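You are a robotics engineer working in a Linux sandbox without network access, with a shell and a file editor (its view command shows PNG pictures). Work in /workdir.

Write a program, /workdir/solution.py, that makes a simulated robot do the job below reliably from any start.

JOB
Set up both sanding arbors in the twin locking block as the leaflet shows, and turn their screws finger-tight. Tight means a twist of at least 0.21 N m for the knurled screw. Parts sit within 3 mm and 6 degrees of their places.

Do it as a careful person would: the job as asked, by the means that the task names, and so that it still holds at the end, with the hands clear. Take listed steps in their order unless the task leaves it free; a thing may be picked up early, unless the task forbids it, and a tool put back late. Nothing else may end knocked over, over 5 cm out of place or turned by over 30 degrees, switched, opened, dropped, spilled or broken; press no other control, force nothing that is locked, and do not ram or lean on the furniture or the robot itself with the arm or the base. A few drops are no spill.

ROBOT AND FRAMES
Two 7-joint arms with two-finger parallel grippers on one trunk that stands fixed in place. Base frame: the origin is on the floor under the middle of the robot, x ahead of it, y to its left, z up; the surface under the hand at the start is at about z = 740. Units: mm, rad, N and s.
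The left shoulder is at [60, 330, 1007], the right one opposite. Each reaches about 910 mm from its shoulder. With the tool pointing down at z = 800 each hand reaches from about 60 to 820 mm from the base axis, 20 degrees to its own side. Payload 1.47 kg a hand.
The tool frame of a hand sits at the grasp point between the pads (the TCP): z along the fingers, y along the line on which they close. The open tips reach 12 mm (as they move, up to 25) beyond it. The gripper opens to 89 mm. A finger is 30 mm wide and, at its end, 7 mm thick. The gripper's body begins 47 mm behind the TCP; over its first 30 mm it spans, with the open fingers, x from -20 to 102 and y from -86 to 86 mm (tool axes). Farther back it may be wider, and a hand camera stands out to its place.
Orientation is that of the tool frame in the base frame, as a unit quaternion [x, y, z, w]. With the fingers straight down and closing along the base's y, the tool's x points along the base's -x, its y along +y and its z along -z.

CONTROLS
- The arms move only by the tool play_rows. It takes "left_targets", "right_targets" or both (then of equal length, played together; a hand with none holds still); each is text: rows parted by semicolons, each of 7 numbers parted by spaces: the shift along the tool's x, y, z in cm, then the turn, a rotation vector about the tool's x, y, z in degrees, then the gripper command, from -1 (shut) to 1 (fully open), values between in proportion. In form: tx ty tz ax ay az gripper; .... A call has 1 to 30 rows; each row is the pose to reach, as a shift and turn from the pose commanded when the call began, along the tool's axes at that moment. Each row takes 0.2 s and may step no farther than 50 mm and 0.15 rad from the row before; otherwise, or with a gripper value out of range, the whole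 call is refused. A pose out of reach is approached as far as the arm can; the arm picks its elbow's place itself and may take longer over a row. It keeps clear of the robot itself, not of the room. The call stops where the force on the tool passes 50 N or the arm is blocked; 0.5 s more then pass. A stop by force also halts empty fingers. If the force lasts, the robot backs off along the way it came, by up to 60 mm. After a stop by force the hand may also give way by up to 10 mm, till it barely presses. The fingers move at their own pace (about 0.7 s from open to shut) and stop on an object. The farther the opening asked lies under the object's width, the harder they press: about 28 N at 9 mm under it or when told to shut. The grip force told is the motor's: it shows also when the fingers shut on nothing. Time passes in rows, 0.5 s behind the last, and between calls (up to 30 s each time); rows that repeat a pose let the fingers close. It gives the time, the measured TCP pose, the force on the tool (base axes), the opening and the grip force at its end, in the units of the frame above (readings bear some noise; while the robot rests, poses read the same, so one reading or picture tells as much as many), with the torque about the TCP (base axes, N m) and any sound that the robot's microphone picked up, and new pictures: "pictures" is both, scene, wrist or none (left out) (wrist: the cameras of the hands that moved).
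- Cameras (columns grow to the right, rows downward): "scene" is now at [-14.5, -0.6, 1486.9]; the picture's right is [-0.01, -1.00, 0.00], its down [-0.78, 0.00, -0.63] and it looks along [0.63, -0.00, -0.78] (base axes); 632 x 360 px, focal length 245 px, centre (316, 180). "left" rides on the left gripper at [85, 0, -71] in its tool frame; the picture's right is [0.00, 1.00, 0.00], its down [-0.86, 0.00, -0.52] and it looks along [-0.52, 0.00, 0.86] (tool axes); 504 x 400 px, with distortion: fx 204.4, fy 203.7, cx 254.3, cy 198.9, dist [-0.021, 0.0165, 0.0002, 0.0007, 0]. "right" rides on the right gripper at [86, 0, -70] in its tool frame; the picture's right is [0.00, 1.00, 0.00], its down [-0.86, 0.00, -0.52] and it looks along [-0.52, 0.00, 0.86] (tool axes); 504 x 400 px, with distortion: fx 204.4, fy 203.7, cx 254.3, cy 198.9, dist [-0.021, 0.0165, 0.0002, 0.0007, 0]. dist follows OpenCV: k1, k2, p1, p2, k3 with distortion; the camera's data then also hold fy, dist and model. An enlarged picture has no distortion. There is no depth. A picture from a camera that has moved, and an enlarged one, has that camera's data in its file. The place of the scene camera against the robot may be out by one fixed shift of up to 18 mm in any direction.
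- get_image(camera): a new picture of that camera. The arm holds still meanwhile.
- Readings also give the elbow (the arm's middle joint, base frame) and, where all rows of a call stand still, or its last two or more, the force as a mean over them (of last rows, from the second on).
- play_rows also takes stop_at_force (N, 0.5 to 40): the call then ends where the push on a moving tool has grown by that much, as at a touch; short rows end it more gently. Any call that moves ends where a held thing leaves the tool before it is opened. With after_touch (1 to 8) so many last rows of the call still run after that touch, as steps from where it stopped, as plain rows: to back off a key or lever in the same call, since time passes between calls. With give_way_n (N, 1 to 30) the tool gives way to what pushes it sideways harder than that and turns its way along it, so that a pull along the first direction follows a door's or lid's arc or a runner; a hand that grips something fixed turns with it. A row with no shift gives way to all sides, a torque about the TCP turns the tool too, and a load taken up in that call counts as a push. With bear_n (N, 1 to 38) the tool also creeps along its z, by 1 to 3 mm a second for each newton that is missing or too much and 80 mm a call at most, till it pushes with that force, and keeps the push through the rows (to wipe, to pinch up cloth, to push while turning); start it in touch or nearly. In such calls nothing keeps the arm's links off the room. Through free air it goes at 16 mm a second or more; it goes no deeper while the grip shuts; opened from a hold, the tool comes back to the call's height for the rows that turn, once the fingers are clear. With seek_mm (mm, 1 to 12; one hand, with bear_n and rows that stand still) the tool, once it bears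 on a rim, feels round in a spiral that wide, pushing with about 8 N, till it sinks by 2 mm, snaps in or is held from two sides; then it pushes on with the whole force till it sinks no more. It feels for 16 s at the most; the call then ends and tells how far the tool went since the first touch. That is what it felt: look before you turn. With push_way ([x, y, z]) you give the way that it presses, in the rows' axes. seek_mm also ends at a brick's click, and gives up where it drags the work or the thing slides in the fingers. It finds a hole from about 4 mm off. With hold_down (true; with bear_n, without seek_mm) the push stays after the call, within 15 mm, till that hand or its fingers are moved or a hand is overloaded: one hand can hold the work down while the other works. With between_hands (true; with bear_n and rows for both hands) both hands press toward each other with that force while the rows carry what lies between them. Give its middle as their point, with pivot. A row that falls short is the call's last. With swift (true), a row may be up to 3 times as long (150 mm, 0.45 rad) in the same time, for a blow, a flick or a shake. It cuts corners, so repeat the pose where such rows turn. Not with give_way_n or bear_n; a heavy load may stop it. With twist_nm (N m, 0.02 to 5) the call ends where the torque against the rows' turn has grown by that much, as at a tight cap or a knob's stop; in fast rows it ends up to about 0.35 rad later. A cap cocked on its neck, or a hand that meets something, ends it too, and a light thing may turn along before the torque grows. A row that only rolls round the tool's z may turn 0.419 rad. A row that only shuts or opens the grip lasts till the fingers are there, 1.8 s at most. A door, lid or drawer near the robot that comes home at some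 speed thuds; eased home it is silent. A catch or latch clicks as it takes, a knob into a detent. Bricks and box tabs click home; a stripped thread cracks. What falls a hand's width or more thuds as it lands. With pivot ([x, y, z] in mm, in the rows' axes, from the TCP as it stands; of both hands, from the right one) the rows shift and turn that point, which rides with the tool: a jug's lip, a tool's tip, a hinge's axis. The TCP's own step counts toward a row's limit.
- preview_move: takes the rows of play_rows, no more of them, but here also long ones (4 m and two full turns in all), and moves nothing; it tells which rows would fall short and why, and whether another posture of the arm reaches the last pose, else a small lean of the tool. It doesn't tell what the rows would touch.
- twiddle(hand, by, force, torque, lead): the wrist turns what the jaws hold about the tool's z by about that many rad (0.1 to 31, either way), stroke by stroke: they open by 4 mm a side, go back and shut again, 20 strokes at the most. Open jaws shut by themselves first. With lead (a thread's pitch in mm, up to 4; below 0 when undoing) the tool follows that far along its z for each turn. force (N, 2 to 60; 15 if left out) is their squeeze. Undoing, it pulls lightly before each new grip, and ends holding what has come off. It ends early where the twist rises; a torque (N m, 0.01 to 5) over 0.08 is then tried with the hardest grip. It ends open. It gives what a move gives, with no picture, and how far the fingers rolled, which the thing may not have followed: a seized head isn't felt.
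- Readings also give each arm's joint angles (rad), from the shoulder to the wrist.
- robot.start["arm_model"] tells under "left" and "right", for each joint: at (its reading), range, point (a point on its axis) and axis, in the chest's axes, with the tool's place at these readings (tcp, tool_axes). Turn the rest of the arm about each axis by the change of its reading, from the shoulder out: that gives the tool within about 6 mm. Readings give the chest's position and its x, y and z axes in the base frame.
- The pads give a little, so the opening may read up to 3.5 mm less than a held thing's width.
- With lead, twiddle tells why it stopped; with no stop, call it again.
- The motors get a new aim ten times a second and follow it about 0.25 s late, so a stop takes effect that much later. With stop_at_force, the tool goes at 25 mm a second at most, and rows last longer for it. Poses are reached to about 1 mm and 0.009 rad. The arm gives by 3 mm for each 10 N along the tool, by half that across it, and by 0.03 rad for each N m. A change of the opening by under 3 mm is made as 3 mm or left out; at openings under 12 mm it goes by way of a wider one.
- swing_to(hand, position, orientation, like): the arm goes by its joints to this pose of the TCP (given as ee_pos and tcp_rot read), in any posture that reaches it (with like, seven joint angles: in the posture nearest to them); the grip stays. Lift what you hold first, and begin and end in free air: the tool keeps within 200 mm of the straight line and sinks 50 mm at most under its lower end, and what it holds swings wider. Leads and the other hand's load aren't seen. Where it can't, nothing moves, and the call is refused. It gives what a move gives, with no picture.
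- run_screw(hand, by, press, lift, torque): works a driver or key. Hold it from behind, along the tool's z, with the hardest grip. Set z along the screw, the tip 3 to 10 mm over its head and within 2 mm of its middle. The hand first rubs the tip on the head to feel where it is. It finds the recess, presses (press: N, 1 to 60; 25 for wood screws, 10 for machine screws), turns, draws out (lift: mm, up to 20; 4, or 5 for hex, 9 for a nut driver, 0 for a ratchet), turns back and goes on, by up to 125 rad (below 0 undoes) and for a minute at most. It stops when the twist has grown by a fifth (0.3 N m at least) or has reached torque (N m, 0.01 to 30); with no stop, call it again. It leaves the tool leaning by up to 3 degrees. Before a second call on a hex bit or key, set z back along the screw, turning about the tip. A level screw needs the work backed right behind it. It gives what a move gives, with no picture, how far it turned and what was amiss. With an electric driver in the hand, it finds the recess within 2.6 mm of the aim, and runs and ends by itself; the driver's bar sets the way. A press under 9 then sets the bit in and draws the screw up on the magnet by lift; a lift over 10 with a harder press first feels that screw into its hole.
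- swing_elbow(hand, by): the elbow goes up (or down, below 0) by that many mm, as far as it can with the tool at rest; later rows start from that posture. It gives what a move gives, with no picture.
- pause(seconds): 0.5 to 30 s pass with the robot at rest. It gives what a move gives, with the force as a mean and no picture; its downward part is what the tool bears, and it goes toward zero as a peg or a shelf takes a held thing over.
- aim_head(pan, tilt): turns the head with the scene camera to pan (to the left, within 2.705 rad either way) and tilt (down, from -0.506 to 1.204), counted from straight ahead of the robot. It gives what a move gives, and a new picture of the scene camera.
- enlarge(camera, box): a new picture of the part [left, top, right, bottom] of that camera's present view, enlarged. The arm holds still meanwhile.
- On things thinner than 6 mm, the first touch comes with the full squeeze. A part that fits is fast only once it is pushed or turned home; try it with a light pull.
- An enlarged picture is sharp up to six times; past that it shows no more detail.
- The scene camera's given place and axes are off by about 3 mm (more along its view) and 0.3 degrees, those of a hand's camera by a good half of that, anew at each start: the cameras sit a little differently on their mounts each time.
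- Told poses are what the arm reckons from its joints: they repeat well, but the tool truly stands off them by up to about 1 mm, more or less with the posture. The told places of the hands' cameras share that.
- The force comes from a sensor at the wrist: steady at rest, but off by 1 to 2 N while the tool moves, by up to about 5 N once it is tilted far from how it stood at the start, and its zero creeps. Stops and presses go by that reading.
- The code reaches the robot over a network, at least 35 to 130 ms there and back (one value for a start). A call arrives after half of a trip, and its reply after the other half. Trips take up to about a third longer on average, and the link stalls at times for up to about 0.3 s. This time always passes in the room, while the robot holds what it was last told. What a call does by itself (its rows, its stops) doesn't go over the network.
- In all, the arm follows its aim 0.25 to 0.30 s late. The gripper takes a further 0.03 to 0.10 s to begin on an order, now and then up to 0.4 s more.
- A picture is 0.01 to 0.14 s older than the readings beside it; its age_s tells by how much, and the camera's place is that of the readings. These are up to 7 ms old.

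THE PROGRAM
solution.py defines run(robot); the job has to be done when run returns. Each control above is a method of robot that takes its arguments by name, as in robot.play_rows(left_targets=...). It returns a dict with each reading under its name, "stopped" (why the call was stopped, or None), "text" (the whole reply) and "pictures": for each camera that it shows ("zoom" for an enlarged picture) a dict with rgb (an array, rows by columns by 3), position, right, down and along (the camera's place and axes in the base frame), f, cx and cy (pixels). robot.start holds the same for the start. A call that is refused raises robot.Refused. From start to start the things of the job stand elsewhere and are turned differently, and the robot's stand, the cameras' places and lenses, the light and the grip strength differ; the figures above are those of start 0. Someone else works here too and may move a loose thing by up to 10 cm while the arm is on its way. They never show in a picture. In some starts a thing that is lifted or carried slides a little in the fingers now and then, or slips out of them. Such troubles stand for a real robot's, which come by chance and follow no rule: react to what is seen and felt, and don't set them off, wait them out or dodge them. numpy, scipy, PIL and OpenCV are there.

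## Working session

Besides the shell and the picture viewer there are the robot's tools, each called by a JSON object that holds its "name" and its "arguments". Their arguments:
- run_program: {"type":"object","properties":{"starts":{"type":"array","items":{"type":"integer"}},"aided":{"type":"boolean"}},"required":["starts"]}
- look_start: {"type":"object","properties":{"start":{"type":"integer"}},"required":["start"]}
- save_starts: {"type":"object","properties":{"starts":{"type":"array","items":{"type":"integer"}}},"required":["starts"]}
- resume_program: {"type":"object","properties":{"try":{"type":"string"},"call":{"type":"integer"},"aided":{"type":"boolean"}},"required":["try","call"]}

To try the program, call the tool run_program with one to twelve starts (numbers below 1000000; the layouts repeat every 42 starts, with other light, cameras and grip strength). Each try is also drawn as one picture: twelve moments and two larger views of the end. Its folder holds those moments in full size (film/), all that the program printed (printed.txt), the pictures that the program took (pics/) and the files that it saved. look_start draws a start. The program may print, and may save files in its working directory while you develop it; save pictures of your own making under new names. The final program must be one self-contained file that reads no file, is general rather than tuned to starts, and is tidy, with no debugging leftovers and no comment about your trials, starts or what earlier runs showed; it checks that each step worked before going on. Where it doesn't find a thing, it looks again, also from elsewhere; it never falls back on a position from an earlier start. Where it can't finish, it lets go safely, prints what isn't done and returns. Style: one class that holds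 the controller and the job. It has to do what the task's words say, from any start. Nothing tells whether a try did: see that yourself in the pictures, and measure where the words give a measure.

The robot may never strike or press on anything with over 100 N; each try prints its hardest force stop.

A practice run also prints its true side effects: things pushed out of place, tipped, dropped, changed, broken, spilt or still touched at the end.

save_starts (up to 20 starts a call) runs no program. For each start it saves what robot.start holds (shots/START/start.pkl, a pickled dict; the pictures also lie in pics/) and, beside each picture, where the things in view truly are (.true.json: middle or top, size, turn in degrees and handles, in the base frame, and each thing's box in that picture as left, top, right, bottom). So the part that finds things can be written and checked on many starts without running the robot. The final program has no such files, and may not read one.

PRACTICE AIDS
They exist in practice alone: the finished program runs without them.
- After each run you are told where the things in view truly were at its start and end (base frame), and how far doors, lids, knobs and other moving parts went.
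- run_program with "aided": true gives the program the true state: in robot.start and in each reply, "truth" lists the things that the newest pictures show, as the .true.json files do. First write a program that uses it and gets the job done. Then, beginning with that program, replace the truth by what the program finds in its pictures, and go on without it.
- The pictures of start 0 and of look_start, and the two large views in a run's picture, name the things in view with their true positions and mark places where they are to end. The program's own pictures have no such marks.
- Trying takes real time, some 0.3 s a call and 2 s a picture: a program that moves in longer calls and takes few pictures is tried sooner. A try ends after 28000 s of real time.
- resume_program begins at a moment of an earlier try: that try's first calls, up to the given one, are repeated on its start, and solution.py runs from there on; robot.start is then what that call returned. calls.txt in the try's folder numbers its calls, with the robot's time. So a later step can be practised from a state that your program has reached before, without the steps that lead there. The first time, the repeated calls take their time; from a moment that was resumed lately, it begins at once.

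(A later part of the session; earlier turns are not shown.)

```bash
                    eye=np.array(taken["position"]) + rot @ error[:3],
                    axes=axes @ Rotation.from_rotvec(rot @ error[3:]).as_matrix().T,
                    f=taken["f"], centre=np.array([taken["cx"], taken["cy"]]) - 0.5)

    @staticmethod
    def project(view, points):
        rays = (np.asarray(points) - view["eye"]) @ view["axes"].T
        return (view["centre"] + view["f"] * rays[..., :2] / np.maximum(rays[..., 2:], 1.0)).astype(np.float32)

    def sample(self, view, points, layer="tone"):
        """Picture values at a two-dimensional array of points, and which of these are in view."""
        pixels = self.project(view, points)
        inside = ((pixels >= 2) & (pixels <= np.array(view["rgb"].shape[1::-1]) - 3)).all(-1)
        return cv2.remap(view[layer], pixels, None, cv2.INTER_LINEAR, borderMode=cv2.BORDER_REPLICATE), inside

    @staticmethod
    def pixel_size(view, point):
        return float((np.asarray(point) - view["eye"]) @ view["axes"][2] / view["f"])

    @staticmethod
    def rings_of_points(centre, radii, count=36, rot=np.eye(3)):
        angles = np.arange(count) * 2 * np.pi / count
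        spokes = np.stack([np.cos(angles), np.sin(angles), np.zeros(count)], 1) @ rot.T
        return np.asarray(centre) + spokes[:, None] * np.asarray(radii, float)[:, None]

    def edge_field(self, view, centre, half, cell):
        """Edge directions (as doubled angles, scaled to at most 1) in a level plane."""
        steps = [np.arange(-count, count + 1) * cell for count in np.ceil(np.asarray(half) / cell).astype(int)]
        grid = np.stack([*np.meshgrid(*steps, indexing="ij"), np.zeros((len(steps[0]), len(steps[1])))], -1)
        flat, inside = self.sample(view, grid + centre)
        flat = cv2.GaussianBlur(flat, (0, 0), 0.8)
        gx, gy = cv2.Sobel(flat, cv2.CV_32F, 0, 1), cv2.Sobel(flat, cv2.CV_32F, 1, 0)
        xx, yy, xy = (gx * gx).sum(-1), (gy * gy).sum(-1), (gx * gy).sum(-1)
        floor = 4 * np.median((xx + yy)[inside]) + 0.002 if inside.any() else 1.0
        scale = inside / (xx + yy + floor)
        return ((xx - yy) * scale).astype(np.float32), (2 * xy * scale).astype(np.float32), grid[..., :2]

    def match_rims(self, view, centre, reach, rims, least):
        """Places within reach of centre where level circles fit the edges: (score, place), best first."""
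        centre = np.asarray(centre, float)
        cell = max(self.pixel_size(view, centre), 0.3) if np.max(reach) < 60 else 0.8
        border = max(radius for radius, _ in rims) + 2 * cell
        total = 0.0
        for depth in {depth for _, depth in rims}:
            along, across, grid = self.edge_field(view, centre - depth * UP, np.full(2, border) + reach, cell)
            span = np.arange(-int(border / cell), int(border / cell) + 1) * cell
            x, y = np.meshgrid(span, span, indexing="ij")
            bands = [np.exp(-((np.hypot(x, y) - radius) / cell) ** 2) for radius, d in rims if d == depth]
            weight, angle = sum(band / band.sum() for band in bands) / len(rims), 2 * np.arctan2(y, x)
            total = total + (cv2.filter2D(along, -1, (weight * np.cos(angle)).astype(np.float32))
                             + cv2.filter2D(across, -1, (weight * np.sin(angle)).astype(np.float32)))
        peaks = (total == maximum_filter(total, 2 * int(4 / cell) + 1)) & (total > least)
        peaks &= (np.abs(grid) <= reach).all(-1)
        found = [(float(score), centre + [*offset, 0.0]) for score, offset in zip(total[peaks], grid[peaks])]
        return sorted(found, key=lambda match: -match[0])

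    def rim_points(self, view, centre, rot, rims, reach):
        """The strongest edge near each rim, sector by sector: rows of (x, y, z, radius, depth, weight)."""
        pixel = self.pixel_size(view, centre)
        step = pixel / 4
        margin, count = 14, int(reach / step) + 1
        offsets = np.arange(-count - margin, count + margin + 1) * step
        rows = []
        for radius, depth in rims:
            middle = centre - depth * rot[:, 2]
            values, inside = self.sample(view, self.rings_of_points(middle, radius + offsets, 240, rot))
            values = uniform_filter1d(values, 5, axis=0, mode="wrap")[::5]
            slope = np.linalg.norm(gaussian_filter1d(values, 4.0, axis=1, order=1), axis=2) * 4
            slope = slope[:, margin:-margin]
            spokes = self.rings_of_points(np.zeros(3), [1.0], 240, rot)[::5, 0]
            for spoke, profile, seen in zip(spokes, slope, inside[::5].all(1)):
                peak = int(np.argmax(profile))
                if seen and 0 < peak < 2 * count:
                    before, top, after = profile[peak - 1:peak + 2]
                    shift = peak - count + 0.5 * (before - after) / min(before - 2 * top + after, -1e-9)
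                    rows.append([*(middle + (radius + shift * step) * spoke), radius, depth, min(top / 0.05, 1.0)])
        return np.array(rows).reshape(-1, 6)

    def fit_rims(self, view, centre, rims, z_doubt=0.0, tilt_doubt=0.0, rot=np.eye(3)):
        """Refines a round thing's pose from its rims; returns its top's middle, axis and the share that fits."""
        centre = np.asarray(centre, float)
        pixel = self.pixel_size(view, centre)
        doubts = np.maximum([z_doubt, np.radians(tilt_doubt)], 1e-4)

        def pose_of(values):
            return centre + values[:3], Rotation.from_rotvec(values[3] * view["rot"][:, 1]).as_matrix() @ rot

        def gaps(values, points):
            top, frame = pose_of(values)
            middles = top - points[:, 4:5] * frame[:, 2]
            rays = points[:, :3] - view["eye"]
            lengths = (middles - view["eye"]) @ frame[:, 2] / (rays @ frame[:, 2])
            return np.linalg.norm(view["eye"] + rays * lengths[:, None] - middles, axis=1) - points[:, 3]

        def residuals(values, points, scale):
            scaled = gaps(values, points) / scale
            return np.r_[points[:, 5] * np.sign(scaled) * np.sqrt(np.log1p(scaled ** 2)), values[2:] / doubts]

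        values = np.zeros(4)
        for reach, scale in ((0.6 + 2 * pixel, 2 * pixel), (0.3 + 1.5 * pixel, pixel), (0.2 + 1.5 * pixel, pixel / 2)):
            points = self.rim_points(view, *pose_of(values), rims, reach)
            if len(points) < 12:
                return centre, rot[:, 2], 0.0
            values = least_squares(residuals, values, args=(points, scale), x_scale=[1, 1, 1, 0.05]).x
        share = points[np.abs(gaps(values, points)) < 0.1 + pixel / 2, 5].sum() / (48 * len(rims))
        top, frame = pose_of(values)
        return top, frame[:, 2], float(share)

    def locate(self, view, centre, reach, rims, z_doubt=0.0, tilt_doubt=0.0, least=0.3):
        """The best fit of these rims near centre as (middle of the top, axis, share), or None."""
        centre = np.asarray(centre, float)
        sight = (centre - view["eye"]) / (centre - view["eye"])[2]
        levels = np.arange(-int(z_doubt), int(z_doubt) + 1) * 2.0
        matches = [match for level in levels
                   for match in self.match_rims(view, centre + level * sight, reach, rims, 0.12)[:2]]
        matches.sort(key=lambda match: -match[0])
        fits = [self.fit_rims(view, place, rims, z_doubt, tilt_doubt) for _, place in matches[:3]]
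        best = max(fits, key=lambda fit: fit[2], default=None)
        self.log("locate", centre, "->", best, [round(m[0], 2) for m in matches[:3]])  #DBG
        return best if best and best[2] >= least else None

    def tints(self, view, centre, band, rot=np.eye(3)):
        """Colours round a circular band, against the table's colour; NaN where out of view."""
        colours, inside = self.sample(view, self.rings_of_points(centre, np.linspace(*band, 5), 24, rot), "rgb")
        logs = np.log((colours.mean(1) + 5) / (self.table_colour[view["hand"]] + 5))
        tints = np.stack([logs.mean(1), logs[:, 0] - logs[:, 1], logs[:, 2] - logs[:, 1]], 1)
        return np.where(inside.all(1)[:, None], tints, np.nan)

    @staticmethod
    def has_tint(tints, kind):
        """Which of these colours belong to a part of this kind."""
        light, red, blue = np.moveaxis(tints, -1, 0)
        if kind == "table":
            return (np.abs(red) < 0.13) & (np.abs(blue) < 0.13) & (light > -0.6) & (light < 0.3)
        if kind == "block":
            return (blue < -0.35) & (light > -0.4)
        if kind in ("black ring", "screw"):
            return (light < -0.35) & (red < 0.03) & (blue > -0.02)
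        if kind == "silver ring":
            return (light > -0.25) & (np.hypot(red + 0.19, blue - 0.19) < 0.15)
        _, usual_red, usual_blue = PARTS[kind]["tint"]
        return np.hypot(red - usual_red, blue - usual_blue) < (0.33 if kind in ("bearing", "washer") else 0.24)

    def tint_share(self, view, centre, band, kind):
        return float(np.mean(self.has_tint(self.tints(view, centre, band), kind)))

    # ----------------------------------------------------------- finding things

    def in_block_frame(self, points):
        """Points as (away from the robot, from socket B toward A, z), from the middle of the block."""
        across = (self.sockets["A"] - self.sockets["B"])[:2]
        across = across / np.linalg.norm(across)
        flat = np.asarray(points)[..., :2] - (self.sockets["A"] + self.sockets["B"])[:2] / 2
        return np.stack([flat @ [across[1], -across[0]], flat @ across, np.asarray(points)[..., 2]], -1)

    def block_yaw(self):
        across = self.sockets["A"] - self.sockets["B"]
        return float(np.degrees(np.arctan2(-across[0], across[1])))

    def is_hidden(self, view, point, margin=0.0):
        """Whether the block, what stands on it or the leaflet lies between the camera and the point."""
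        sight = point + np.linspace(0.02, 0.9, 90)[:, None] * (view["eye"] - point)
        return bool(self.fixture_distance(sight).min() < margin)

    def find_sockets(self, view, centre, reach):
        matches = self.match_rims(view, [*centre[:2], SOCKET_Z], reach, SOCKET_RIMS, 0.25)
        places = [place for _, place in matches if self.tint_share(view, place + 8 * UP, (29, 36), "block") > 0.8
                  and self.tint_share(view, place, (2, 12), "block") < 0.5]
        for left in places:
            for right in places:
                if left[1] - right[1] > 90 and abs(np.linalg.norm(left - right) - SOCKET_PITCH) < 6:
                    return {name: self.fit_rims(view, place, SOCKET_RIMS)[0]
                            for name, place in (("A", left), ("B", right))}
        return None

    def find_arbors(self, view, centre, reach):
        found = []
        for score, place in self.match_rims(view, [*centre[:2], ARBOR_STAND_TOP], reach, SPINDLE_RIMS, 0.4)[:12]:
            face, hole = self.tints(view, place, (6.3, 8.2)), self.tints(view, place, (0.5, 3))
            if np.mean(self.has_tint(face, "silver ring")) > 0.7 and np.mean(face[:, 0] - hole[:, 0]) > 0.3:
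                if self.match_rims(view, place, 2.5, COLLAR_RIMS, 0.25):
                    found.append(dict(kind="arbor", top=place, score=score))
        return found

    def find_parts(self, view, centre, reach):
        found = []
        for kind, part in PARTS.items():
            z = SCREW_STAND_TOP if kind == "screw" else TABLE + part["height"]
            radius = part["width"] / 2
            for score, place in self.match_rims(view, [*centre[:2], z], reach, part["rims"], 0.25)[:40]:
                if self.tint_share(view, place, part["band"], kind) < 0.8 or self.is_hidden(view, place, -2):
                    continue
                if self.tint_share(view, place, (radius + 3, radius + 5), kind) > 0.65:
                    continue
                if kind == "screw" and self.tint_share(view, place, (1, 5), kind) < 0.6:
                    continue
                found.append(dict(kind=kind, top=place, score=score))
        kept = []
        for thing in sorted(found, key=lambda t: (PARTS[t["kind"]]["width"] < 45, -t["score"])):
            if not any(self.covers(view, other, thing["top"]) for other in kept):
                kept.append(thing)
        return kept

    @staticmethod
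    def covers(view, thing, point):
        """Whether the line of sight to the point runs through the thing."""
        arbor = thing["kind"] == "arbor"
        width, height = (44, 100) if arbor else (PARTS[thing["kind"]][key] for key in ("width", "height"))
        sight = (point - view["eye"]) / (point - view["eye"])[2]
        passing = point + (thing["top"][2] - np.linspace(0, height, 6) - point[2])[:, None] * sight
        return bool(np.linalg.norm(passing[:, :2] - thing["top"][:2], axis=1).min() < width / 2)

    def take_stock(self, view, centre, reach):
        """Replaces what is known about this patch of the table by what the picture shows."""
        arbors = self.find_arbors(view, centre, reach) if len(self.to_do_of("arbor")) else []
        arbors = [arbor for arbor in arbors if self.fixture_distance(arbor["top"][None])[0] > 15]
        parts = [part for part in self.find_parts(view, centre, reach)
                 if not any(self.covers(view, arbor, part["top"]) for arbor in arbors)]
        found = arbors + parts

        def is_outdated(thing):
            if any(np.linalg.norm(thing["top"] - new["top"]) < 22 for new in found):
                return True
            return ((np.abs(thing["top"] - centre)[:2] < np.asarray(reach) - 5).all()
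                    and self.sample(view, self.rings_of_points(thing["top"], [30.0], 8))[1].all()
                    and not self.is_hidden(view, thing["top"], 15))

        self.things = [thing for thing in self.things if not is_outdated(thing)] + found
        for kind, pitch in (("arbor", 90), ("screw", 60)):
            tops = [thing["top"] for thing in self.things if thing["kind"] == kind]
            if len(tops) == 2 and abs(np.linalg.norm(tops[0] - tops[1]) - pitch) < 8:
                self.stands[kind] = tops
        self.log("stock", [(t["kind"], t["top"][:2].round().tolist(), round(t["score"], 2)) for t in found])  #DBG

    def to_do_of(self, kind):
        return [step for step in self.to_do if step[1] == kind]

    def overview(self, hand, x, y):
        """A picture from high above (x, y), and the patch of table that it shows."""
        self.opening[hand] = 89.0
        self.travel(hand, np.array([x - 25, y, TABLE + 360]))
        view = self.picture(hand, [x - 25, y, TABLE], 500)
        if hand not in self.table_colour:
            patch = self.rings_of_points([x - 40, y, TABLE], np.linspace(10, 110, 40), 120)
            colours, inside = self.sample(view, patch, "rgb")
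            logs = np.log(colours[inside] + 5)
            brown = (np.abs(logs[:, 0] - logs[:, 1] - 0.26) < 0.16) & (np.abs(logs[:, 2] - logs[:, 1] + 0.24) < 0.16)
            self.table_colour[hand] = np.median(colours[inside][brown if brown.mean() > 0.15 else slice(None)], 0)
        return view, np.array([x + 20, y, TABLE]), np.array([250.0, 300.0])

    def survey(self, x=545.0, y=200.0):
        views = [self.overview(hand, x, SIDE[hand] * y) for hand in SIDE]
        for view, centre, reach in views:
            self.sockets = self.sockets or self.find_sockets(view, centre, reach) or {}
        if self.sockets:
            for view, centre, reach in views:
                self.take_stock(view, centre, reach)

    def known(self, kind):
        return [thing for thing in self.things if thing["kind"] == kind]

    def search(self, found):
        """Looks over the table from one place after another until found() holds."""
        for x, y in ((545, 200), (480, 60), (620, 300), (620, 100), (470, 330)):
            if found():
                return True
            self.survey(x, y)
        return bool(found())

    # -------------------------------------------------------------- keeping clear

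    @staticmethod
    def box_distance(points, middle, half, top):
        """Signed distance from points to an upright box that stands on the table."""
        beyond = np.concatenate([np.abs(points[:, :2] - middle) - half, points[:, 2:] - top], 1)
        return np.linalg.norm(np.maximum(beyond, 0), axis=1) + np.minimum(beyond.max(1), 0)

    @staticmethod
    def post_distance(points, middle, radius, top):
        beyond = np.stack([np.linalg.norm(points[:, :2] - middle[:2], axis=1) - radius, points[:, 2] - top], 1)
        return np.linalg.norm(np.maximum(beyond, 0), axis=1) + np.minimum(beyond.max(1), 0)

    def fixture_distance(self, points):
        """Distance to the block, the arbors in it, and the leaflet with its shelf behind it."""
        local = self.in_block_frame(points)
        slope = (local[:, 2] - (TABLE + 80) - (local[:, 0] - 92) * 1.373) / 1.7
        distances = [self.box_distance(local, [0, 0], [45, 132], TABLE + 10),
                     self.box_distance(local, [190, 0], [102, 218], TABLE + 80),
                     np.maximum(self.box_distance(local, [189, 0], [97, 210], TABLE + 345), slope)]
        for name, across in (("A", SOCKET_PITCH / 2), ("B", -SOCKET_PITCH / 2)):
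            distances.append(self.box_distance(local, [0, across], [40, 40], TABLE + 98))
            if (name, "arbor") not in self.to_do:
                distances.append(self.post_distance(local, [0, across], 28, ARBOR_SEATED_TOP + 24))
        return np.min(distances, 0)

    def clearance(self, points, ignoring):
        distances = [self.fixture_distance(points)]
        for thing in self.things:
            if thing is not ignoring:
                radius = 20 if thing["kind"] == "arbor" else PARTS[thing["kind"]]["width"] / 2
                distances.append(self.post_distance(points, thing["top"], radius, thing["top"][2]))
        for kind, half, top in (("arbor", [85, 40], TABLE + 80), ("screw", [55, 20], TABLE + 26)):
            if kind in self.stands and (ignoring is None or ignoring["kind"] != kind):
                first, second = self.stands[kind]
                frame = self.turn("z", np.degrees(np.arctan2(*(second - first)[1::-1])))
                distances.append(self.box_distance((points - (first + second) / 2 * [1, 1, 0]) @ frame, [0, 0], half, top))
        return float(np.min(distances))

    def hand_points(self, opening):
        """Points on the undersides of the fingers, linkage, body and camera, in the tool frame."""
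        inner, knuckle = opening / 2, 60 + 0.3 * opening
        slabs = ((-15, 15, inner, inner + 7, self.tip_length(opening)), (-15, 15, inner, inner + 15, 6),
                 (-12, 12, inner, inner + 22, -8), (-12, 12, inner, inner + 36, -28), (-7, 7, 40, knuckle, -42),
                 (-24, 24, 0, 54, -46), (-38, 38, 0, 54, -85), (-60, -35, 0, 24, -85), (68, 112, 0, 17, -50),
                 (37, 70, 0, 7, -85), (-48, 48, 0, 62, -135))
        points = [(x, sign * y, z) for x0, x1, y0, y1, z in slabs for sign in (1, -1)
                  for x in np.linspace(x0, x1, int((x1 - x0) / 8) + 2)
                  for y in np.linspace(y0, y1, int((y1 - y0) / 8) + 2)]
        return np.array(points)

    def plan_grasp(self, hand, thing, z, width, refused=()):
        """The yaw and opening that leave most room round the hand: (merit, yaw, opening)."""
        plans = []
        for spare in (14, 9):
            points = self.hand_points(width + spare)
            for turn in np.arange(-20, 165, 5):
                yaw = SIDE[hand] * turn
                if any(hand == other and abs(yaw - old) < 25 for other, old in refused):
                    continue
                room = self.clearance(points @ (self.turn("z", yaw) @ DOWN).T + [*thing["top"][:2], z], thing)
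                plans.append((min(room, 12) - abs(turn - 5) / 40 - (14 - spare) / 2.5, yaw, width + spare))
        return max(plans, default=(-99.0, 0.0, width + 14))

    def grip_height(self, kind, top):
        """The TCP's height for taking a part with the finger tips just short of its underside."""
        part = PARTS[kind]
        squeezed, short = (50, 3.0) if "drum" in kind else (part["width"], 3.0 if kind == "screw" else 1.3)
        return top - part["height"] + self.tip_length(squeezed) + short

    # ------------------------------------------------------------------- arbors

    def flats_yaw(self, view, top):
        """The direction in which the flats of an arbor's flanges face, and how clearly they show."""
        toward = np.degrees(np.arctan2(*(view["eye"] - top)[1::-1]))
        yaws, along = toward + np.arange(-75, 75.1, 1.0), np.linspace(-9.5, 9.5, 20)
        normals = np.stack([np.cos(np.radians(yaws)), np.sin(np.radians(yaws)), 0 * yaws], 1)
        tangents = np.cross(UP, normals)
        pixel = self.pixel_size(view, top - 90 * UP)
        offsets = 21.0 + np.arange(-2.5, 2.5, pixel / 2)
        scores = np.zeros(len(yaws))
        for depth in (86.0, 89.0, 98.0, 101.0):
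            points = (top - depth * UP + normals[:, None, None] * offsets[:, None]
                      + tangents[:, None, None] * along[:, None, None])
            values = self.sample(view, points.reshape(-1, len(offsets), 3))[0].reshape(len(yaws), len(along), -1, 3)
            slope = gaussian_filter1d(values, 2.0, axis=2, order=1)
            ends = [np.linalg.norm(piece.mean(1), axis=2) for piece in np.split(slope, 4, axis=1)]
            scores += (np.minimum(np.linalg.norm(slope.mean(1), axis=2), 1.5 * np.min(ends, 0)) ** 2).sum(1)
        scores = gaussian_filter1d(scores, 1.5)
        best = int(np.argmax(scores))
        rival = scores[np.abs(yaws - yaws[best]) > 15].max()
        return (yaws[best] + 90) % 180 - 90, float(scores[best] / rival)

    def look_at_arbor(self, hand, top, yaw, reach):
        """Measures an arbor's top and the turn of its flats from close by."""
        self.travel(hand, top + self.turn("z", yaw) @ [-25.0, 0.0, 50.0], yaw)
        view = self.picture(hand, top - 42 * UP, 110)
        fit = self.locate(view, top, reach, SPINDLE_RIMS, z_doubt=2.0, least=0.5)
        if fit is None:
            raise Setback("the arbor is not where it was")
        flats, clarity = self.flats_yaw(view, fit[0])
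        self.log("flats", flats, clarity)  #DBG
        return fit[0], flats

    def take_arbor(self, hand):
        """Grips an arbor in the stand; returns the turn of its flats against the hand."""
        if not self.search(lambda: self.known("arbor")):
            raise GiveUp("no arbor is to be seen")
        arbor = min(self.known("arbor"), key=lambda thing: thing["top"][0])
        self.opening[hand] = 50.0
        try:
            top, flats = self.look_at_arbor(hand, arbor["top"], 0.0, 12)
            yaw = float(np.clip(flats, -15, 70))
            top, flats = self.look_at_arbor(hand, top, yaw, 5)
            yaw = float(np.clip(flats, 0, 70))
            self.travel(hand, top + 40 * UP, yaw)
            if self.lower(hand, top[2] - 26, 8) > 3:
                raise Setback("the fingers met something on the way down")
            self.grasp(hand, 22)
        finally:
            self.things = [thing for thing in self.things if thing is not arbor]
        return flats - self.yaw_of(hand), top

    def seat_arbor(self, name):
        hand = "left"
        self.travel(hand, self.sockets[name] + [0, 0, TRAVEL_Z - SOCKET_Z])
        fit = self.locate(self.picture(hand, self.sockets[name], 70), self.sockets[name], 6, SOCKET_RIMS)
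        if fit is None:
            raise Setback(f"socket {name} is not free")
        socket = self.sockets[name] = fit[0]
        flats, top = self.take_arbor(hand)
        below = top[2] - self.place_of(hand)[2]
        self.rise(hand, TRAVEL_Z + 5, step=15)
        yaw = self.block_yaw() - flats
        self.travel(hand, np.array([*socket[:2], TRAVEL_Z + 5]), yaw)
        view = self.picture(hand, self.place_of(hand) + below * UP, 45)
        fit = self.locate(view, view["tcp"] + below * UP, 8, SPINDLE_RIMS, z_doubt=3.0, tilt_doubt=2.0)
        offset = fit[0] - view["tcp"] if fit else below * UP
        self.log("arbor in hand", offset)  #DBG
        self.move(hand, [*(socket - offset)[:2], TRAVEL_Z - 5], yaw)
        seated = ARBOR_SEATED_TOP - offset[2]
        left = self.lower(hand, seated - 4, 12) - 4
        self.log("arbor left", left)  #DBG
        for twist in (0, 6, -6, 14, -14, 25, -25):
            if left < 2.0:
                break
            self.glide(hand, self.aim[hand][0], yaw + twist, bear_n=8, give_way_n=3, twist_nm=0.4)
            self.stay(hand, 6, bear_n=8, give_way_n=3)
            left = self.place_of(hand)[2] - seated
            self.log("arbor twist", twist, left)  #DBG
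        self.set_fingers(hand, 50.0)
        self.rise(hand, ARBOR_SEATED_TOP + 50)
        top, flats = self.look_at_arbor(hand, np.array([*socket[:2], ARBOR_SEATED_TOP]), 0.0, 5)
        self.log("arbor seated", top, flats)  #DBG

    # -------------------------------------------------------------- calibration

    def calibrate(self, hand):
        """Finds how the hand's camera truly sits by looking at one spindle from several sides."""
        name = "A" if hand == "left" else "B"
        top = np.array([*self.sockets[name][:2], ARBOR_SEATED_TOP])
        self.opening[hand] = 60.0
        self.camera_error[hand] = np.zeros(6)
        sights = []
        for turn, height in ((0, 90), (0, 38), (55, 38), (110, 38), (110, 90)):
            self.travel(hand, top + height * UP, SIDE[hand] * turn, over=top[2] + 36)
            self.stay(hand)
            view = self.picture(hand, top, 40)
            fit = self.locate(view, top, 7, SPINDLE_RIMS, z_doubt=1.9, least=0.5)
            if fit:
                sights.append((view, fit[0] - view["eye"]))
        if len(sights) < 4:
            raise Setback(f"the top of arbor {name} is not to be seen")

        def residuals(values):
            misses = []
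            for view, ray in sights:
                ray = Rotation.from_rotvec(view["rot"] @ values[3:6]).apply(ray)
                miss = top + values[6:] - view["eye"] - view["rot"] @ values[:3] - ray
                range_miss = miss @ ray / (ray @ ray) * ray
                misses.extend((miss - range_miss) / 0.15 + range_miss / 1.0)
            return np.r_[misses, values[:3] / 1.5, values[3:6] / 0.003, values[8] / 0.5]

        result = least_squares(residuals, np.zeros(9), loss="soft_l1", x_scale=[1] * 3 + [0.01] * 3 + [1] * 3)
        self.log("calib", hand, result.x[:3], np.degrees(result.x[3:6]), top + result.x[6:], result.fun)  #DBG
        self.camera_error[hand] = result.x[:6]
        self.spindles[hand][name] = top + result.x[6:]
        other = "B" if name == "A" else "A"
        self.spindles[hand][other] = self.spindles[hand][name] + self.sockets[other] - self.sockets[name]

    # -------------------------------------------------------------- loose parts

    def choose(self, kind, refused):
        """The part of this kind, and the hand, with which the grasp is easiest."""
        choices = []
        for thing in self.known(kind):
            across = self.in_block_frame(thing["top"])[1]
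            for hand in SIDE:
                if SIDE[hand] * across > (-60 if kind != "screw" else -20):
                    z = self.grip_height(kind, thing["top"][2])
                    merit = self.plan_grasp(hand, thing, z, PARTS[kind]["width"], refused)[0]
                    choices.append((merit + np.clip(SIDE[hand] * across / 30, -2, 1), hand, thing))
        return max(choices, key=lambda choice: choice[0])[1:]

    def take_part(self, kind, refused):
        """Picks a part up; returns the hand, and the middle of the part's top in the tool frame."""
        part = PARTS[kind]
        if not self.search(lambda: self.known(kind)):
            raise GiveUp(f"no {kind} is to be seen")
        hand, thing = self.choose(kind, refused)
        if not self.spindles[hand]:
            self.calibrate(hand)
        self.opening[hand] = 89.0
        last = thing["top"]
        self.travel(hand, np.array([*last[:2], TRAVEL_Z]))
        self.take_stock(self.picture(hand, last, 290), last, np.array([140.0, 160.0]))
        thing = min(self.known(kind), key=lambda other: np.linalg.norm(other["top"] - last), default=None)
        if thing is None or np.linalg.norm(thing["top"] - last) > 25:
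            raise Setback(f"the {kind} is no longer there")
        z = self.grip_height(kind, thing["top"][2])
        merit, yaw, self.opening[hand] = self.plan_grasp(hand, thing, z, part["width"], refused)
        self.log("plan", kind, hand, merit, yaw, self.opening[hand])  #DBG
        hover = max(z + 45, TABLE + 75)
        self.move(hand, [*thing["top"][:2], TRAVEL_Z - 20], yaw)
        self.move(hand, [*thing["top"][:2], hover + 50], yaw)
        if self.lower(hand, hover, 8, step=8) > 3:
            refused.append((hand, yaw))
            raise Setback("the hand met something on the way down")
        view = self.picture(hand, thing["top"], part["width"] + 25)
        fit = self.locate(view, thing["top"], 9, part["rims"], z_doubt=0.5, least=0.2)
        if fit is None or self.tint_share(view, fit[0], part["band"], kind) < 0.7:
            raise Setback(f"the {kind} is no longer there")
        top = thing["top"] = np.array([*fit[0][:2], thing["top"][2]])
        self.move(hand, [*top[:2], hover - 8], yaw)
        if self.lower(hand, z, 6) > 2:
            refused.append((hand, yaw))
            raise Setback("the fingers met something on the way down")
        self.grasp(hand, part["width"])
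        self.things = [other for other in self.things if other is not thing]
        place, rot = self.pose(hand)
        return hand, rot.T @ (fit[0] - place) * [1, 0, 1]

    def view_held(self, hand, kind, expected):
        """The middle of a held part's top and its axis, both in the tool frame."""
        part = PARTS[kind]
        place, rot = self.pose(hand)
        view = self.picture(hand, place + rot @ expected - part["height"] / 3 * UP, part["width"] + 22)
        fit = self.locate(view, view["tcp"] + view["rot"] @ expected, 6, part["rims"], 2.0, 3.0, least=0.2)
        if fit is None:
            self.log("NOT SEEN IN HAND")  #DBG
            return expected, -UP
        top, axis = view["rot"].T @ (fit[0] - view["tcp"]), view["rot"].T @ fit[1]
        self.log("held", kind, "expected", expected, "seen", top, "tilt", np.degrees(axis[0]).round(1), round(fit[2], 2))  #DBG
        return top, axis

    def stack_height(self, name):
        return sum(PARTS[kind]["height"] for kind in self.stacks[name])

    def stack_top(self, hand, name):
        return self.spindles[hand][name] + (self.stack_height(name) - SPINDLE_LENGTH) * UP

    def line_up(self, hand, name, kind, held, mouth, mouth_rims, length):
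        """Brings the held part's lower end just over the mouth; returns the TCP's height over that end."""
        yaw = SIDE[hand] * 5
        self.rise(hand, TRAVEL_Z - 50, step=25)
        hover = mouth[2] + 58 + length + held[2]
        self.travel(hand, np.array([*mouth[:2], hover]), yaw, over=min(hover, TRAVEL_Z))
        self.stay(hand)
        fit = self.locate(self.picture(hand, mouth, 45), mouth, 4, mouth_rims, least=0.4)
        if fit is None:
            raise Setback(f"the top of arbor {name} is not to be seen")
        self.log("mouth", fit[0] - mouth)  #DBG
        top, axis = self.view_held(hand, kind, held)
        lean = np.degrees(np.arcsin(axis[0]))
        lean = lean if abs(lean) > 1.5 else 0.0
        rot = self.turn("z", yaw) @ DOWN @ self.turn("y", -lean)
        end = rot @ top - length * UP
        self.move(hand, fit[0] - end + 6 * UP, yaw, -lean, step=20)
        return -end[2]

    def put_on(self, name, kind, refused):
        part = PARTS[kind]
        hand, held = self.take_part(kind, refused)
        spindle = self.spindles[hand][name]
        above = self.line_up(hand, name, kind, held, spindle, SPINDLE_RIMS, part["height"])
        seated = self.stack_top(hand, name)[2] + above
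        left = self.lower(hand, seated - 2.5, 7) - 2.5
        self.log("left", left)  #DBG
        for _ in range(2):
            if left > 1.5:
                self.stay(hand, 3, bear_n=8, seek_mm=3)
                left = self.place_of(hand)[2] - seated
                self.log("left after seek", left)  #DBG
        self.set_fingers(hand, part["width"] + 12)
        self.move(hand, spindle + 50 * UP, SIDE[hand] * 5, step=20)
        top = self.stack_top(hand, name) + part["height"] * UP
        view = self.picture(hand, top, part["width"] + 25)
        fit = self.locate(view, top, 4, part["rims"], z_doubt=2.0, least=0.2)
        self.log("placed", kind, fit and fit[0] - top, self.tint_share(view, top, part["band"], kind))  #DBG
        self.stacks[name].append(kind)

    # ------------------------------------------------------------------- screws

    def screw_down(self, name, refused):
        part = PARTS["screw"]
        hand, held = self.take_part("screw", refused)
        washer = self.stack_top(hand, name)
        above = self.line_up(hand, name, "screw", held, washer, PARTS["washer"]["rims"], SCREW_LENGTH)
        depth = washer[2] + above - self.place_of(hand)[2]
        self.lower(hand, washer[2] + above - 16, 5, step=3)
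        depth = washer[2] + above - self.place_of(hand)[2]
        self.log("screw depth", depth)  #DBG
        if depth < 10:
            self.stay(hand, 3, bear_n=6, seek_mm=3)
            depth = washer[2] + above - self.place_of(hand)[2]
            self.log("screw depth after seek", depth)  #DBG
        top = washer + (SCREW_LENGTH - depth) * UP
        for _ in range(6):
            self.held[hand] = None
            self.state = self.robot.twiddle(hand=hand, by=31, force=15, torque=TIGHT_NM, lead=THREAD_PITCH)
            self.aim[hand] = self.pose(hand)
            self.opening[hand] = self.state[hand + "_grip_width"]
            self.dbg_state(hand, self.state.get("fingers rolled"))  #DBG
            tight = "twist" in (self.state["stopped"] or "")
            fit = self.locate(self.picture(hand, top, 55), top, 4, part["rims"], z_doubt=3.0, least=0.2)
            self.log("screw top", fit and fit[0] - washer)  #DBG
            if tight:
                break
            top = top - self.state["fingers rolled"] / (2 * np.pi) * THREAD_PITCH * UP
            self.move(hand, [*washer[:2], self.grip_height("screw", max(top[2], washer[2] + 17))])
        self.rise(hand, washer[2] + 70)
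        self.stacks[name].append("screw")

    # ------------------------------------------------------------------ the job

    def attempt(self, name, kind):
        refused = []
        for _ in range(8):
            try:
                self.log("=== STEP", name, kind)  #DBG
                if kind == "arbor":
                    return self.seat_arbor(name)
                if kind == "screw":
                    return self.screw_down(name, refused)
                return self.put_on(name, kind, refused)
            except Setback as setback:
                reason = setback
                self.log("SETBACK", repr(setback))  #DBG
                for hand in SIDE:
                    self.rise(hand, TRAVEL_Z)
                if isinstance(setback, Dropped):
                    self.dbg_scene()  #DBG
                    self.survey()
        raise GiveUp(f"{kind} for {name}: {reason}")

    def run(self):
        self.to_do = [("B", "arbor"), ("A", "arbor"), *RECIPE, ("A", "screw"), ("B", "screw")]
        try:
            if not self.search(lambda: self.sockets):
                raise GiveUp("the locking block is not to be seen")
            while self.to_do:
                self.attempt(*self.to_do[0])
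                self.to_do.pop(0)
        except (GiveUp, Setback, self.robot.Refused) as trouble:
            print(f"Stopped: {trouble}. Not done: " + ", ".join(f"{kind} on {name}" for name, kind in self.to_do))
        for hand in SIDE:
            self.park(hand)
        self.dbg_scene()  #DBG


def run(robot):
    ArborJob(robot).run()
E
cat > dev/dbg.py <<'E'


np.set_printoptions(precision=2, suppress=True, linewidth=250, legacy='1.25')
_L = open('log.txt', 'w')
def _log(self, *a):
    print('[%d]' % self.state.get('clock', 0), *[round(float(x), 2) if isinstance(x, (float, np.floating)) else x for x in a], file=_L); _L.flush()
def _st(self, h, opt):
    r = self.state
    self.log('  .', h[0], r[h + '_ee_pos'], 'yaw %.0f' % self.yaw_of(h), 'F', r[h + '_ft_force'], 'Tz', r[h + '_torque'][2], 'w', r[h + '_grip_width'], opt or '', (r['stopped'] or '')[:130], r.get('sound', '') or r.get('heard', ''))
    for k in r:
        if k not in _keys:
            _keys.add(k); self.log('  . newkey', k, str(r[k])[:80])
    for l in r['text'].split('\n'):
        if any(w in l for w in ('sound', 'heard', 'thud', 'click', 'crack')): self.log('SOUND', l)
_keys = set()
_n = [0]
def _pic(self, h, t):
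    _n[0] += 1; self.log('  . pic', _n[0], h)
def _scene(self):
    c = self.robot.get_image(camera='scene')['pictures']['scene']
    v = np.array([560, 0, 800.]) - c['position']; z = v @ c['along']
    u, w = c['cx'] + c['f'] * (v @ c['right']) / z, c['cy'] + c['f'] * (v @ c['down']) / z
    self.robot.enlarge(camera='scene', box=[int(u - 110), int(w - 62), int(u + 110), int(w + 62)]); _n[0] += 1
ArborJob.log = _log; ArborJob.dbg_state = _st; ArborJob.dbg_pic = _pic; ArborJob.dbg_scene = _scene
E
cat > dev/build.sh <<'E'
#!/bin/bash
cd /workdir
if [ "$1" = final ]; then grep -v '#DBG$' dev/main.py > solution.py; else cat dev/main.py dev/dbg.py $1 > solution.py; fi
python3 -m py_compile solution.py
E
chmod +x dev/build.sh
cat > dev/off.py <<'E'
import sys,pickle,json,glob,os,time
sys.path.insert(0,'/workdir/dev')
from vis import load,save
from main import *
np.set_printoptions(precision=2,suppress=True,linewidth=220,legacy='1.25')
class R:
    Refused=Exception
def job(start,quiet=False):
    r=R(); r.start=pickle.load(open(f'/workdir/shots/{start%42}/start.pkl','rb'))
    ArborJob.log=(lambda s,*a:None) if quiet else (lambda s,*a:print(*a))
    j=ArborJob(r); j.to_do=[("B","arbor"),("A","arbor")]; return j
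def table(j,v):
    c=v['rgb'].reshape(-1,3)[::7]; l=np.log(c+5)
    m=(abs(l[:,0]-l[:,1]-.26)<.1)&(abs(l[:,2]-l[:,1]+.24)<.1); j.table_colour[v['hand']]=np.median(c[m],0)
E
cat > /tmp/a.py <<'E'
import sys; sys.path.insert(0,'/workdir/dev')
from off import *
for s in (9,7,10):
    d=f'/workdir/runs/007_start{s}/'; T=json.load(open(d+'truth.json')); j=job(s,True)
    Z=sorted(glob.glob(d+'pics/*zoom.png'))
    V=[j.make_view(h,load(f)) for h,f in zip(['left','right'],Z)]
    for v in V: table(j,v)
    t=time.time()
    j.sockets=j.find_sockets(j.make_view('left',load(Z[6])),[560,0,740],np.array([250,300.])); print(j.sockets)
    for v,y in zip(V,(200,-200)): j.take_stock(v,np.array([560,y,740.]),np.array([250,300.]))
    print(time.time()-t,[(t['kind'],t['top'][:2].round().tolist(),round(t['score'],2)) for t in j.things])
    for k,t in enumerate([t for t in T if t['name']=='long arbor']):
        for f in Z[2+2*k:4+2*k]:
            v=j.make_view('left',load(f)); fit=j.locate(v,np.array(t['centre'][:2]+[921.]),8,SPINDLE_RIMS,2.0)
            print('arbor',fit[0]-(t['centre'][:2]+[921]),round(fit[2],2),np.array(j.flats_yaw(v,fit[0])),t['yaw']+90)
    seen=set(); k=7
    for t in T:
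        if t['name'] in seen or t['size'][0]>60 or t['name']=='long arbor' or t['centre'][1]>150: continue
        seen.add(t['name']); kind=[n for n in PARTS if n.split()[0] in t['name']][0]
        v=j.make_view('right',load(Z[k])); k+=1; c=np.array(t['centre'][:2]+[t['foot_top_z'][1]])
        fit=j.locate(v,c,9,PARTS[kind]['rims'],2.,3.,least=0)
        print(kind,fit[0]-c,np.degrees(fit[1][0]).round(1),round(fit[2],2),np.nanmedian(j.tints(v,fit[0],PARTS[kind]['band']),0),j.tint_share(v,fit[0],PARTS[kind]['band'],kind))
E
python3 /tmp/a.py
```

```text
{'A': array([598.43,  49.74, 828.  ]), 'B': array([598.76, -82.93, 828.  ])}
4.084743499755859 [('arbor', [502.0, 275.0], 0.98), ('bearing', [448.0, 149.0], 0.99), ('silver ring', [451.0, 48.0], 0.99), ('washer', [519.0, 110.0], 0.98), ('screw', [558.0, 108.0], 0.38), ('screw', [609.0, 110.0], 0.33), ('arbor', [423.0, -203.0], 0.86), ('red drum', [420.0, -301.0], 0.99), ('green drum', [540.0, -318.0], 0.98), ('silver ring', [404.0, -64.0], 0.99), ('washer', [484.0, -18.0], 0.99), ('silver ring', [570.0, -199.0], 0.98), ('black ring', [489.0, -83.0], 0.81), ('screw', [557.0, -139.0], 0.35), ('black ring', [574.0, -9.0], 0.27)]
arbor [ 0.79  0.84 -0.64] 0.96 [-14.44   4.92] -14.0
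arbor [0.85 0.59 0.01] 0.9 [-14.46   8.65] -14.0
arbor [ 0.87  1.09 -0.5 ] 0.95 [10.46  2.94] 11.0
arbor [1.02 1.21 0.17] 0.86 [10.74  5.31] 11.0
black ring [-0.58 -0.76  0.27] -0.6 0.63 [-0.81 -0.12  0.16] 1.0
bearing [-0.21 -1.19 -0.23] -0.2 0.98 [-0.11  0.35 -0.84] 0.0
silver ring [-0.8  -1.06 -0.26] 0.1 0.94 [ 0.3  -0.19  0.2 ] 1.0
red drum [-0.91 -0.44  0.18] -0.0 0.83 [-0.1   0.49  0.03] 1.0
washer [-0.43 -0.85 -0.25] 0.1 1.0 [-0.15  0.02 -0.84] 1.0
blue drum [-0.86 -0.92 -0.08] -0.0 0.84 [-0.04 -0.53  0.61] 1.0
green drum [-0.74 -0.64  0.53] -0.0 0.83 [-0.1  -0.67 -0.23] 0.8333333333333334
screw [ 0.59 -0.9  -0.81] 0.0 0.57 [-0.83 -0.14  0.17] 1.0
{'A': array([601.26,  47.77, 828.  ]), 'B': array([601.21, -84.99, 828.  ])}
3.797799587249756 [('arbor', [498.0, 250.0], 0.98), ('bearing', [447.0, 125.0], 0.99), ('washer', [534.0, 157.0], 0.99), ('screw', [557.0, 106.0], 0.36), ('black ring', [578.0, -30.0], 0.3), ('screw', [610.0, 106.0], 0.29), ('red drum', [424.0, -321.0], 0.99), ('blue drum', [450.0, -218.0], 0.98), ('green drum', [522.0, -318.0], 0.98), ('silver ring', [478.0, -117.0], 0.99), ('silver ring', [535.0, -206.0], 0.98), ('silver ring', [422.0, 14.0], 0.97), ('washer', [487.0, 22.0], 0.97), ('black ring', [501.0, -54.0], 0.73), ('screw', [614.0, -230.0], 0.56), ('screw', [610.0, -141.0], 0.32), ('screw', [554.0, -142.0], 0.29)]
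arbor [ 3.83 -0.61 -0.79] 0.95 [27.08  4.45] 27.0
arbor [ 4.36 -0.53  0.08] 0.9 [26.89  5.8 ] 27.0
arbor [ 3.92 -0.88 -0.69] 0.94 [52.56  1.7 ] 52.0
arbor [ 4.55 -0.99 -0.33] 0.93 [52.81  1.65] 52.0
black ring [ 0.78 -1.89  0.86] -0.9 0.61 [-0.8  -0.12  0.16] 1.0
bearing [-0.02 -2.16  1.05] 0.1 0.95 [-0.06  0.37 -0.81] 0.0
silver ring [ 0.89 -2.38  1.14] 0.0 0.95 [ 0.25 -0.2   0.21] 1.0
red drum [ 0.45 -1.53  1.33] 0.1 0.83 [-0.09  0.49  0.04] 1.0
blue drum [ 1.05 -2.28  1.04] 0.1 0.86 [-0.01 -0.54  0.63] 1.0
green drum [ 0.81 -1.95  0.98] 0.2 0.88 [-0.08 -0.69 -0.22] 0.9583333333333334
washer [ 0.13 -2.07  1.5 ] 0.0 0.99 [-0.09  0.03 -0.82] 1.0
screw [ 1.39 -1.44 -0.47] -0.7 0.54 [-0.8  -0.14  0.19] 1.0
{'A': array([597.6 ,  47.12, 828.  ]), 'B': array([597.36, -83.88, 828.  ])}
3.6040966510772705 [('bearing', [442.0, 106.0], 0.99), ('washer', [547.0, 163.0], 0.98), ('screw', [611.0, 106.0], 0.4), ('screw', [557.0, 105.0], 0.33), ('silver ring', [626.0, 314.0], 0.32), ('red drum', [440.0, -294.0], 1.0), ('blue drum', [417.0, -191.0], 0.99), ('green drum', [525.0, -221.0], 0.99), ('silver ring', [409.0, -99.0], 1.0), ('silver ring', [497.0, -133.0], 0.99), ('silver ring', [432.0, 15.0], 0.99), ('washer', [505.0, 31.0], 0.99), ('black ring', [490.0, -73.0], 0.83), ('screw', [611.0, -137.0], 0.42), ('screw', [556.0, -137.0], 0.37), ('black ring', [571.0, -6.0], 0.32)]
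arbor [ 2.63 -0.15 -4.87] 0.95 [5.36 6.7 ] 5.0
arbor [ 3.12 -1.01 -3.86] 0.86 [5.18 7.42] 5.0
arbor [ 1.85 -1.66 -4.67] 0.96 [30.24  3.99] 30.0
arbor [ 2.96 -1.44 -3.68] 0.89 [30.5   5.34] 30.0
black ring [-3.54  0.37  1.37] -0.9 0.61 [-0.75 -0.12  0.15] 1.0
bearing [-4.1   0.1   1.62] 0.3 0.91 [-0.    0.36 -0.8 ] 0.125
silver ring [-3.92  0.18  1.82] 0.2 0.95 [ 0.26 -0.17  0.18] 1.0
red drum [-4.1   1.04  1.48] 0.2 0.86 [-0.06  0.48  0.02] 1.0
blue drum [-3.84  0.55  2.36] 0.2 0.86 [-0.04 -0.54  0.61] 1.0
green drum [-3.53  0.45  1.68] 0.3 0.83 [-0.19 -0.66 -0.25] 1.0
washer [-4.38 -0.69  1.97] 0.0 0.96 [-0.22  0.06 -0.86] 1.0
screw [-0.33  0.34 -2.49] -3.5 0.49 [-0.86 -0.13  0.16] 1.0
```

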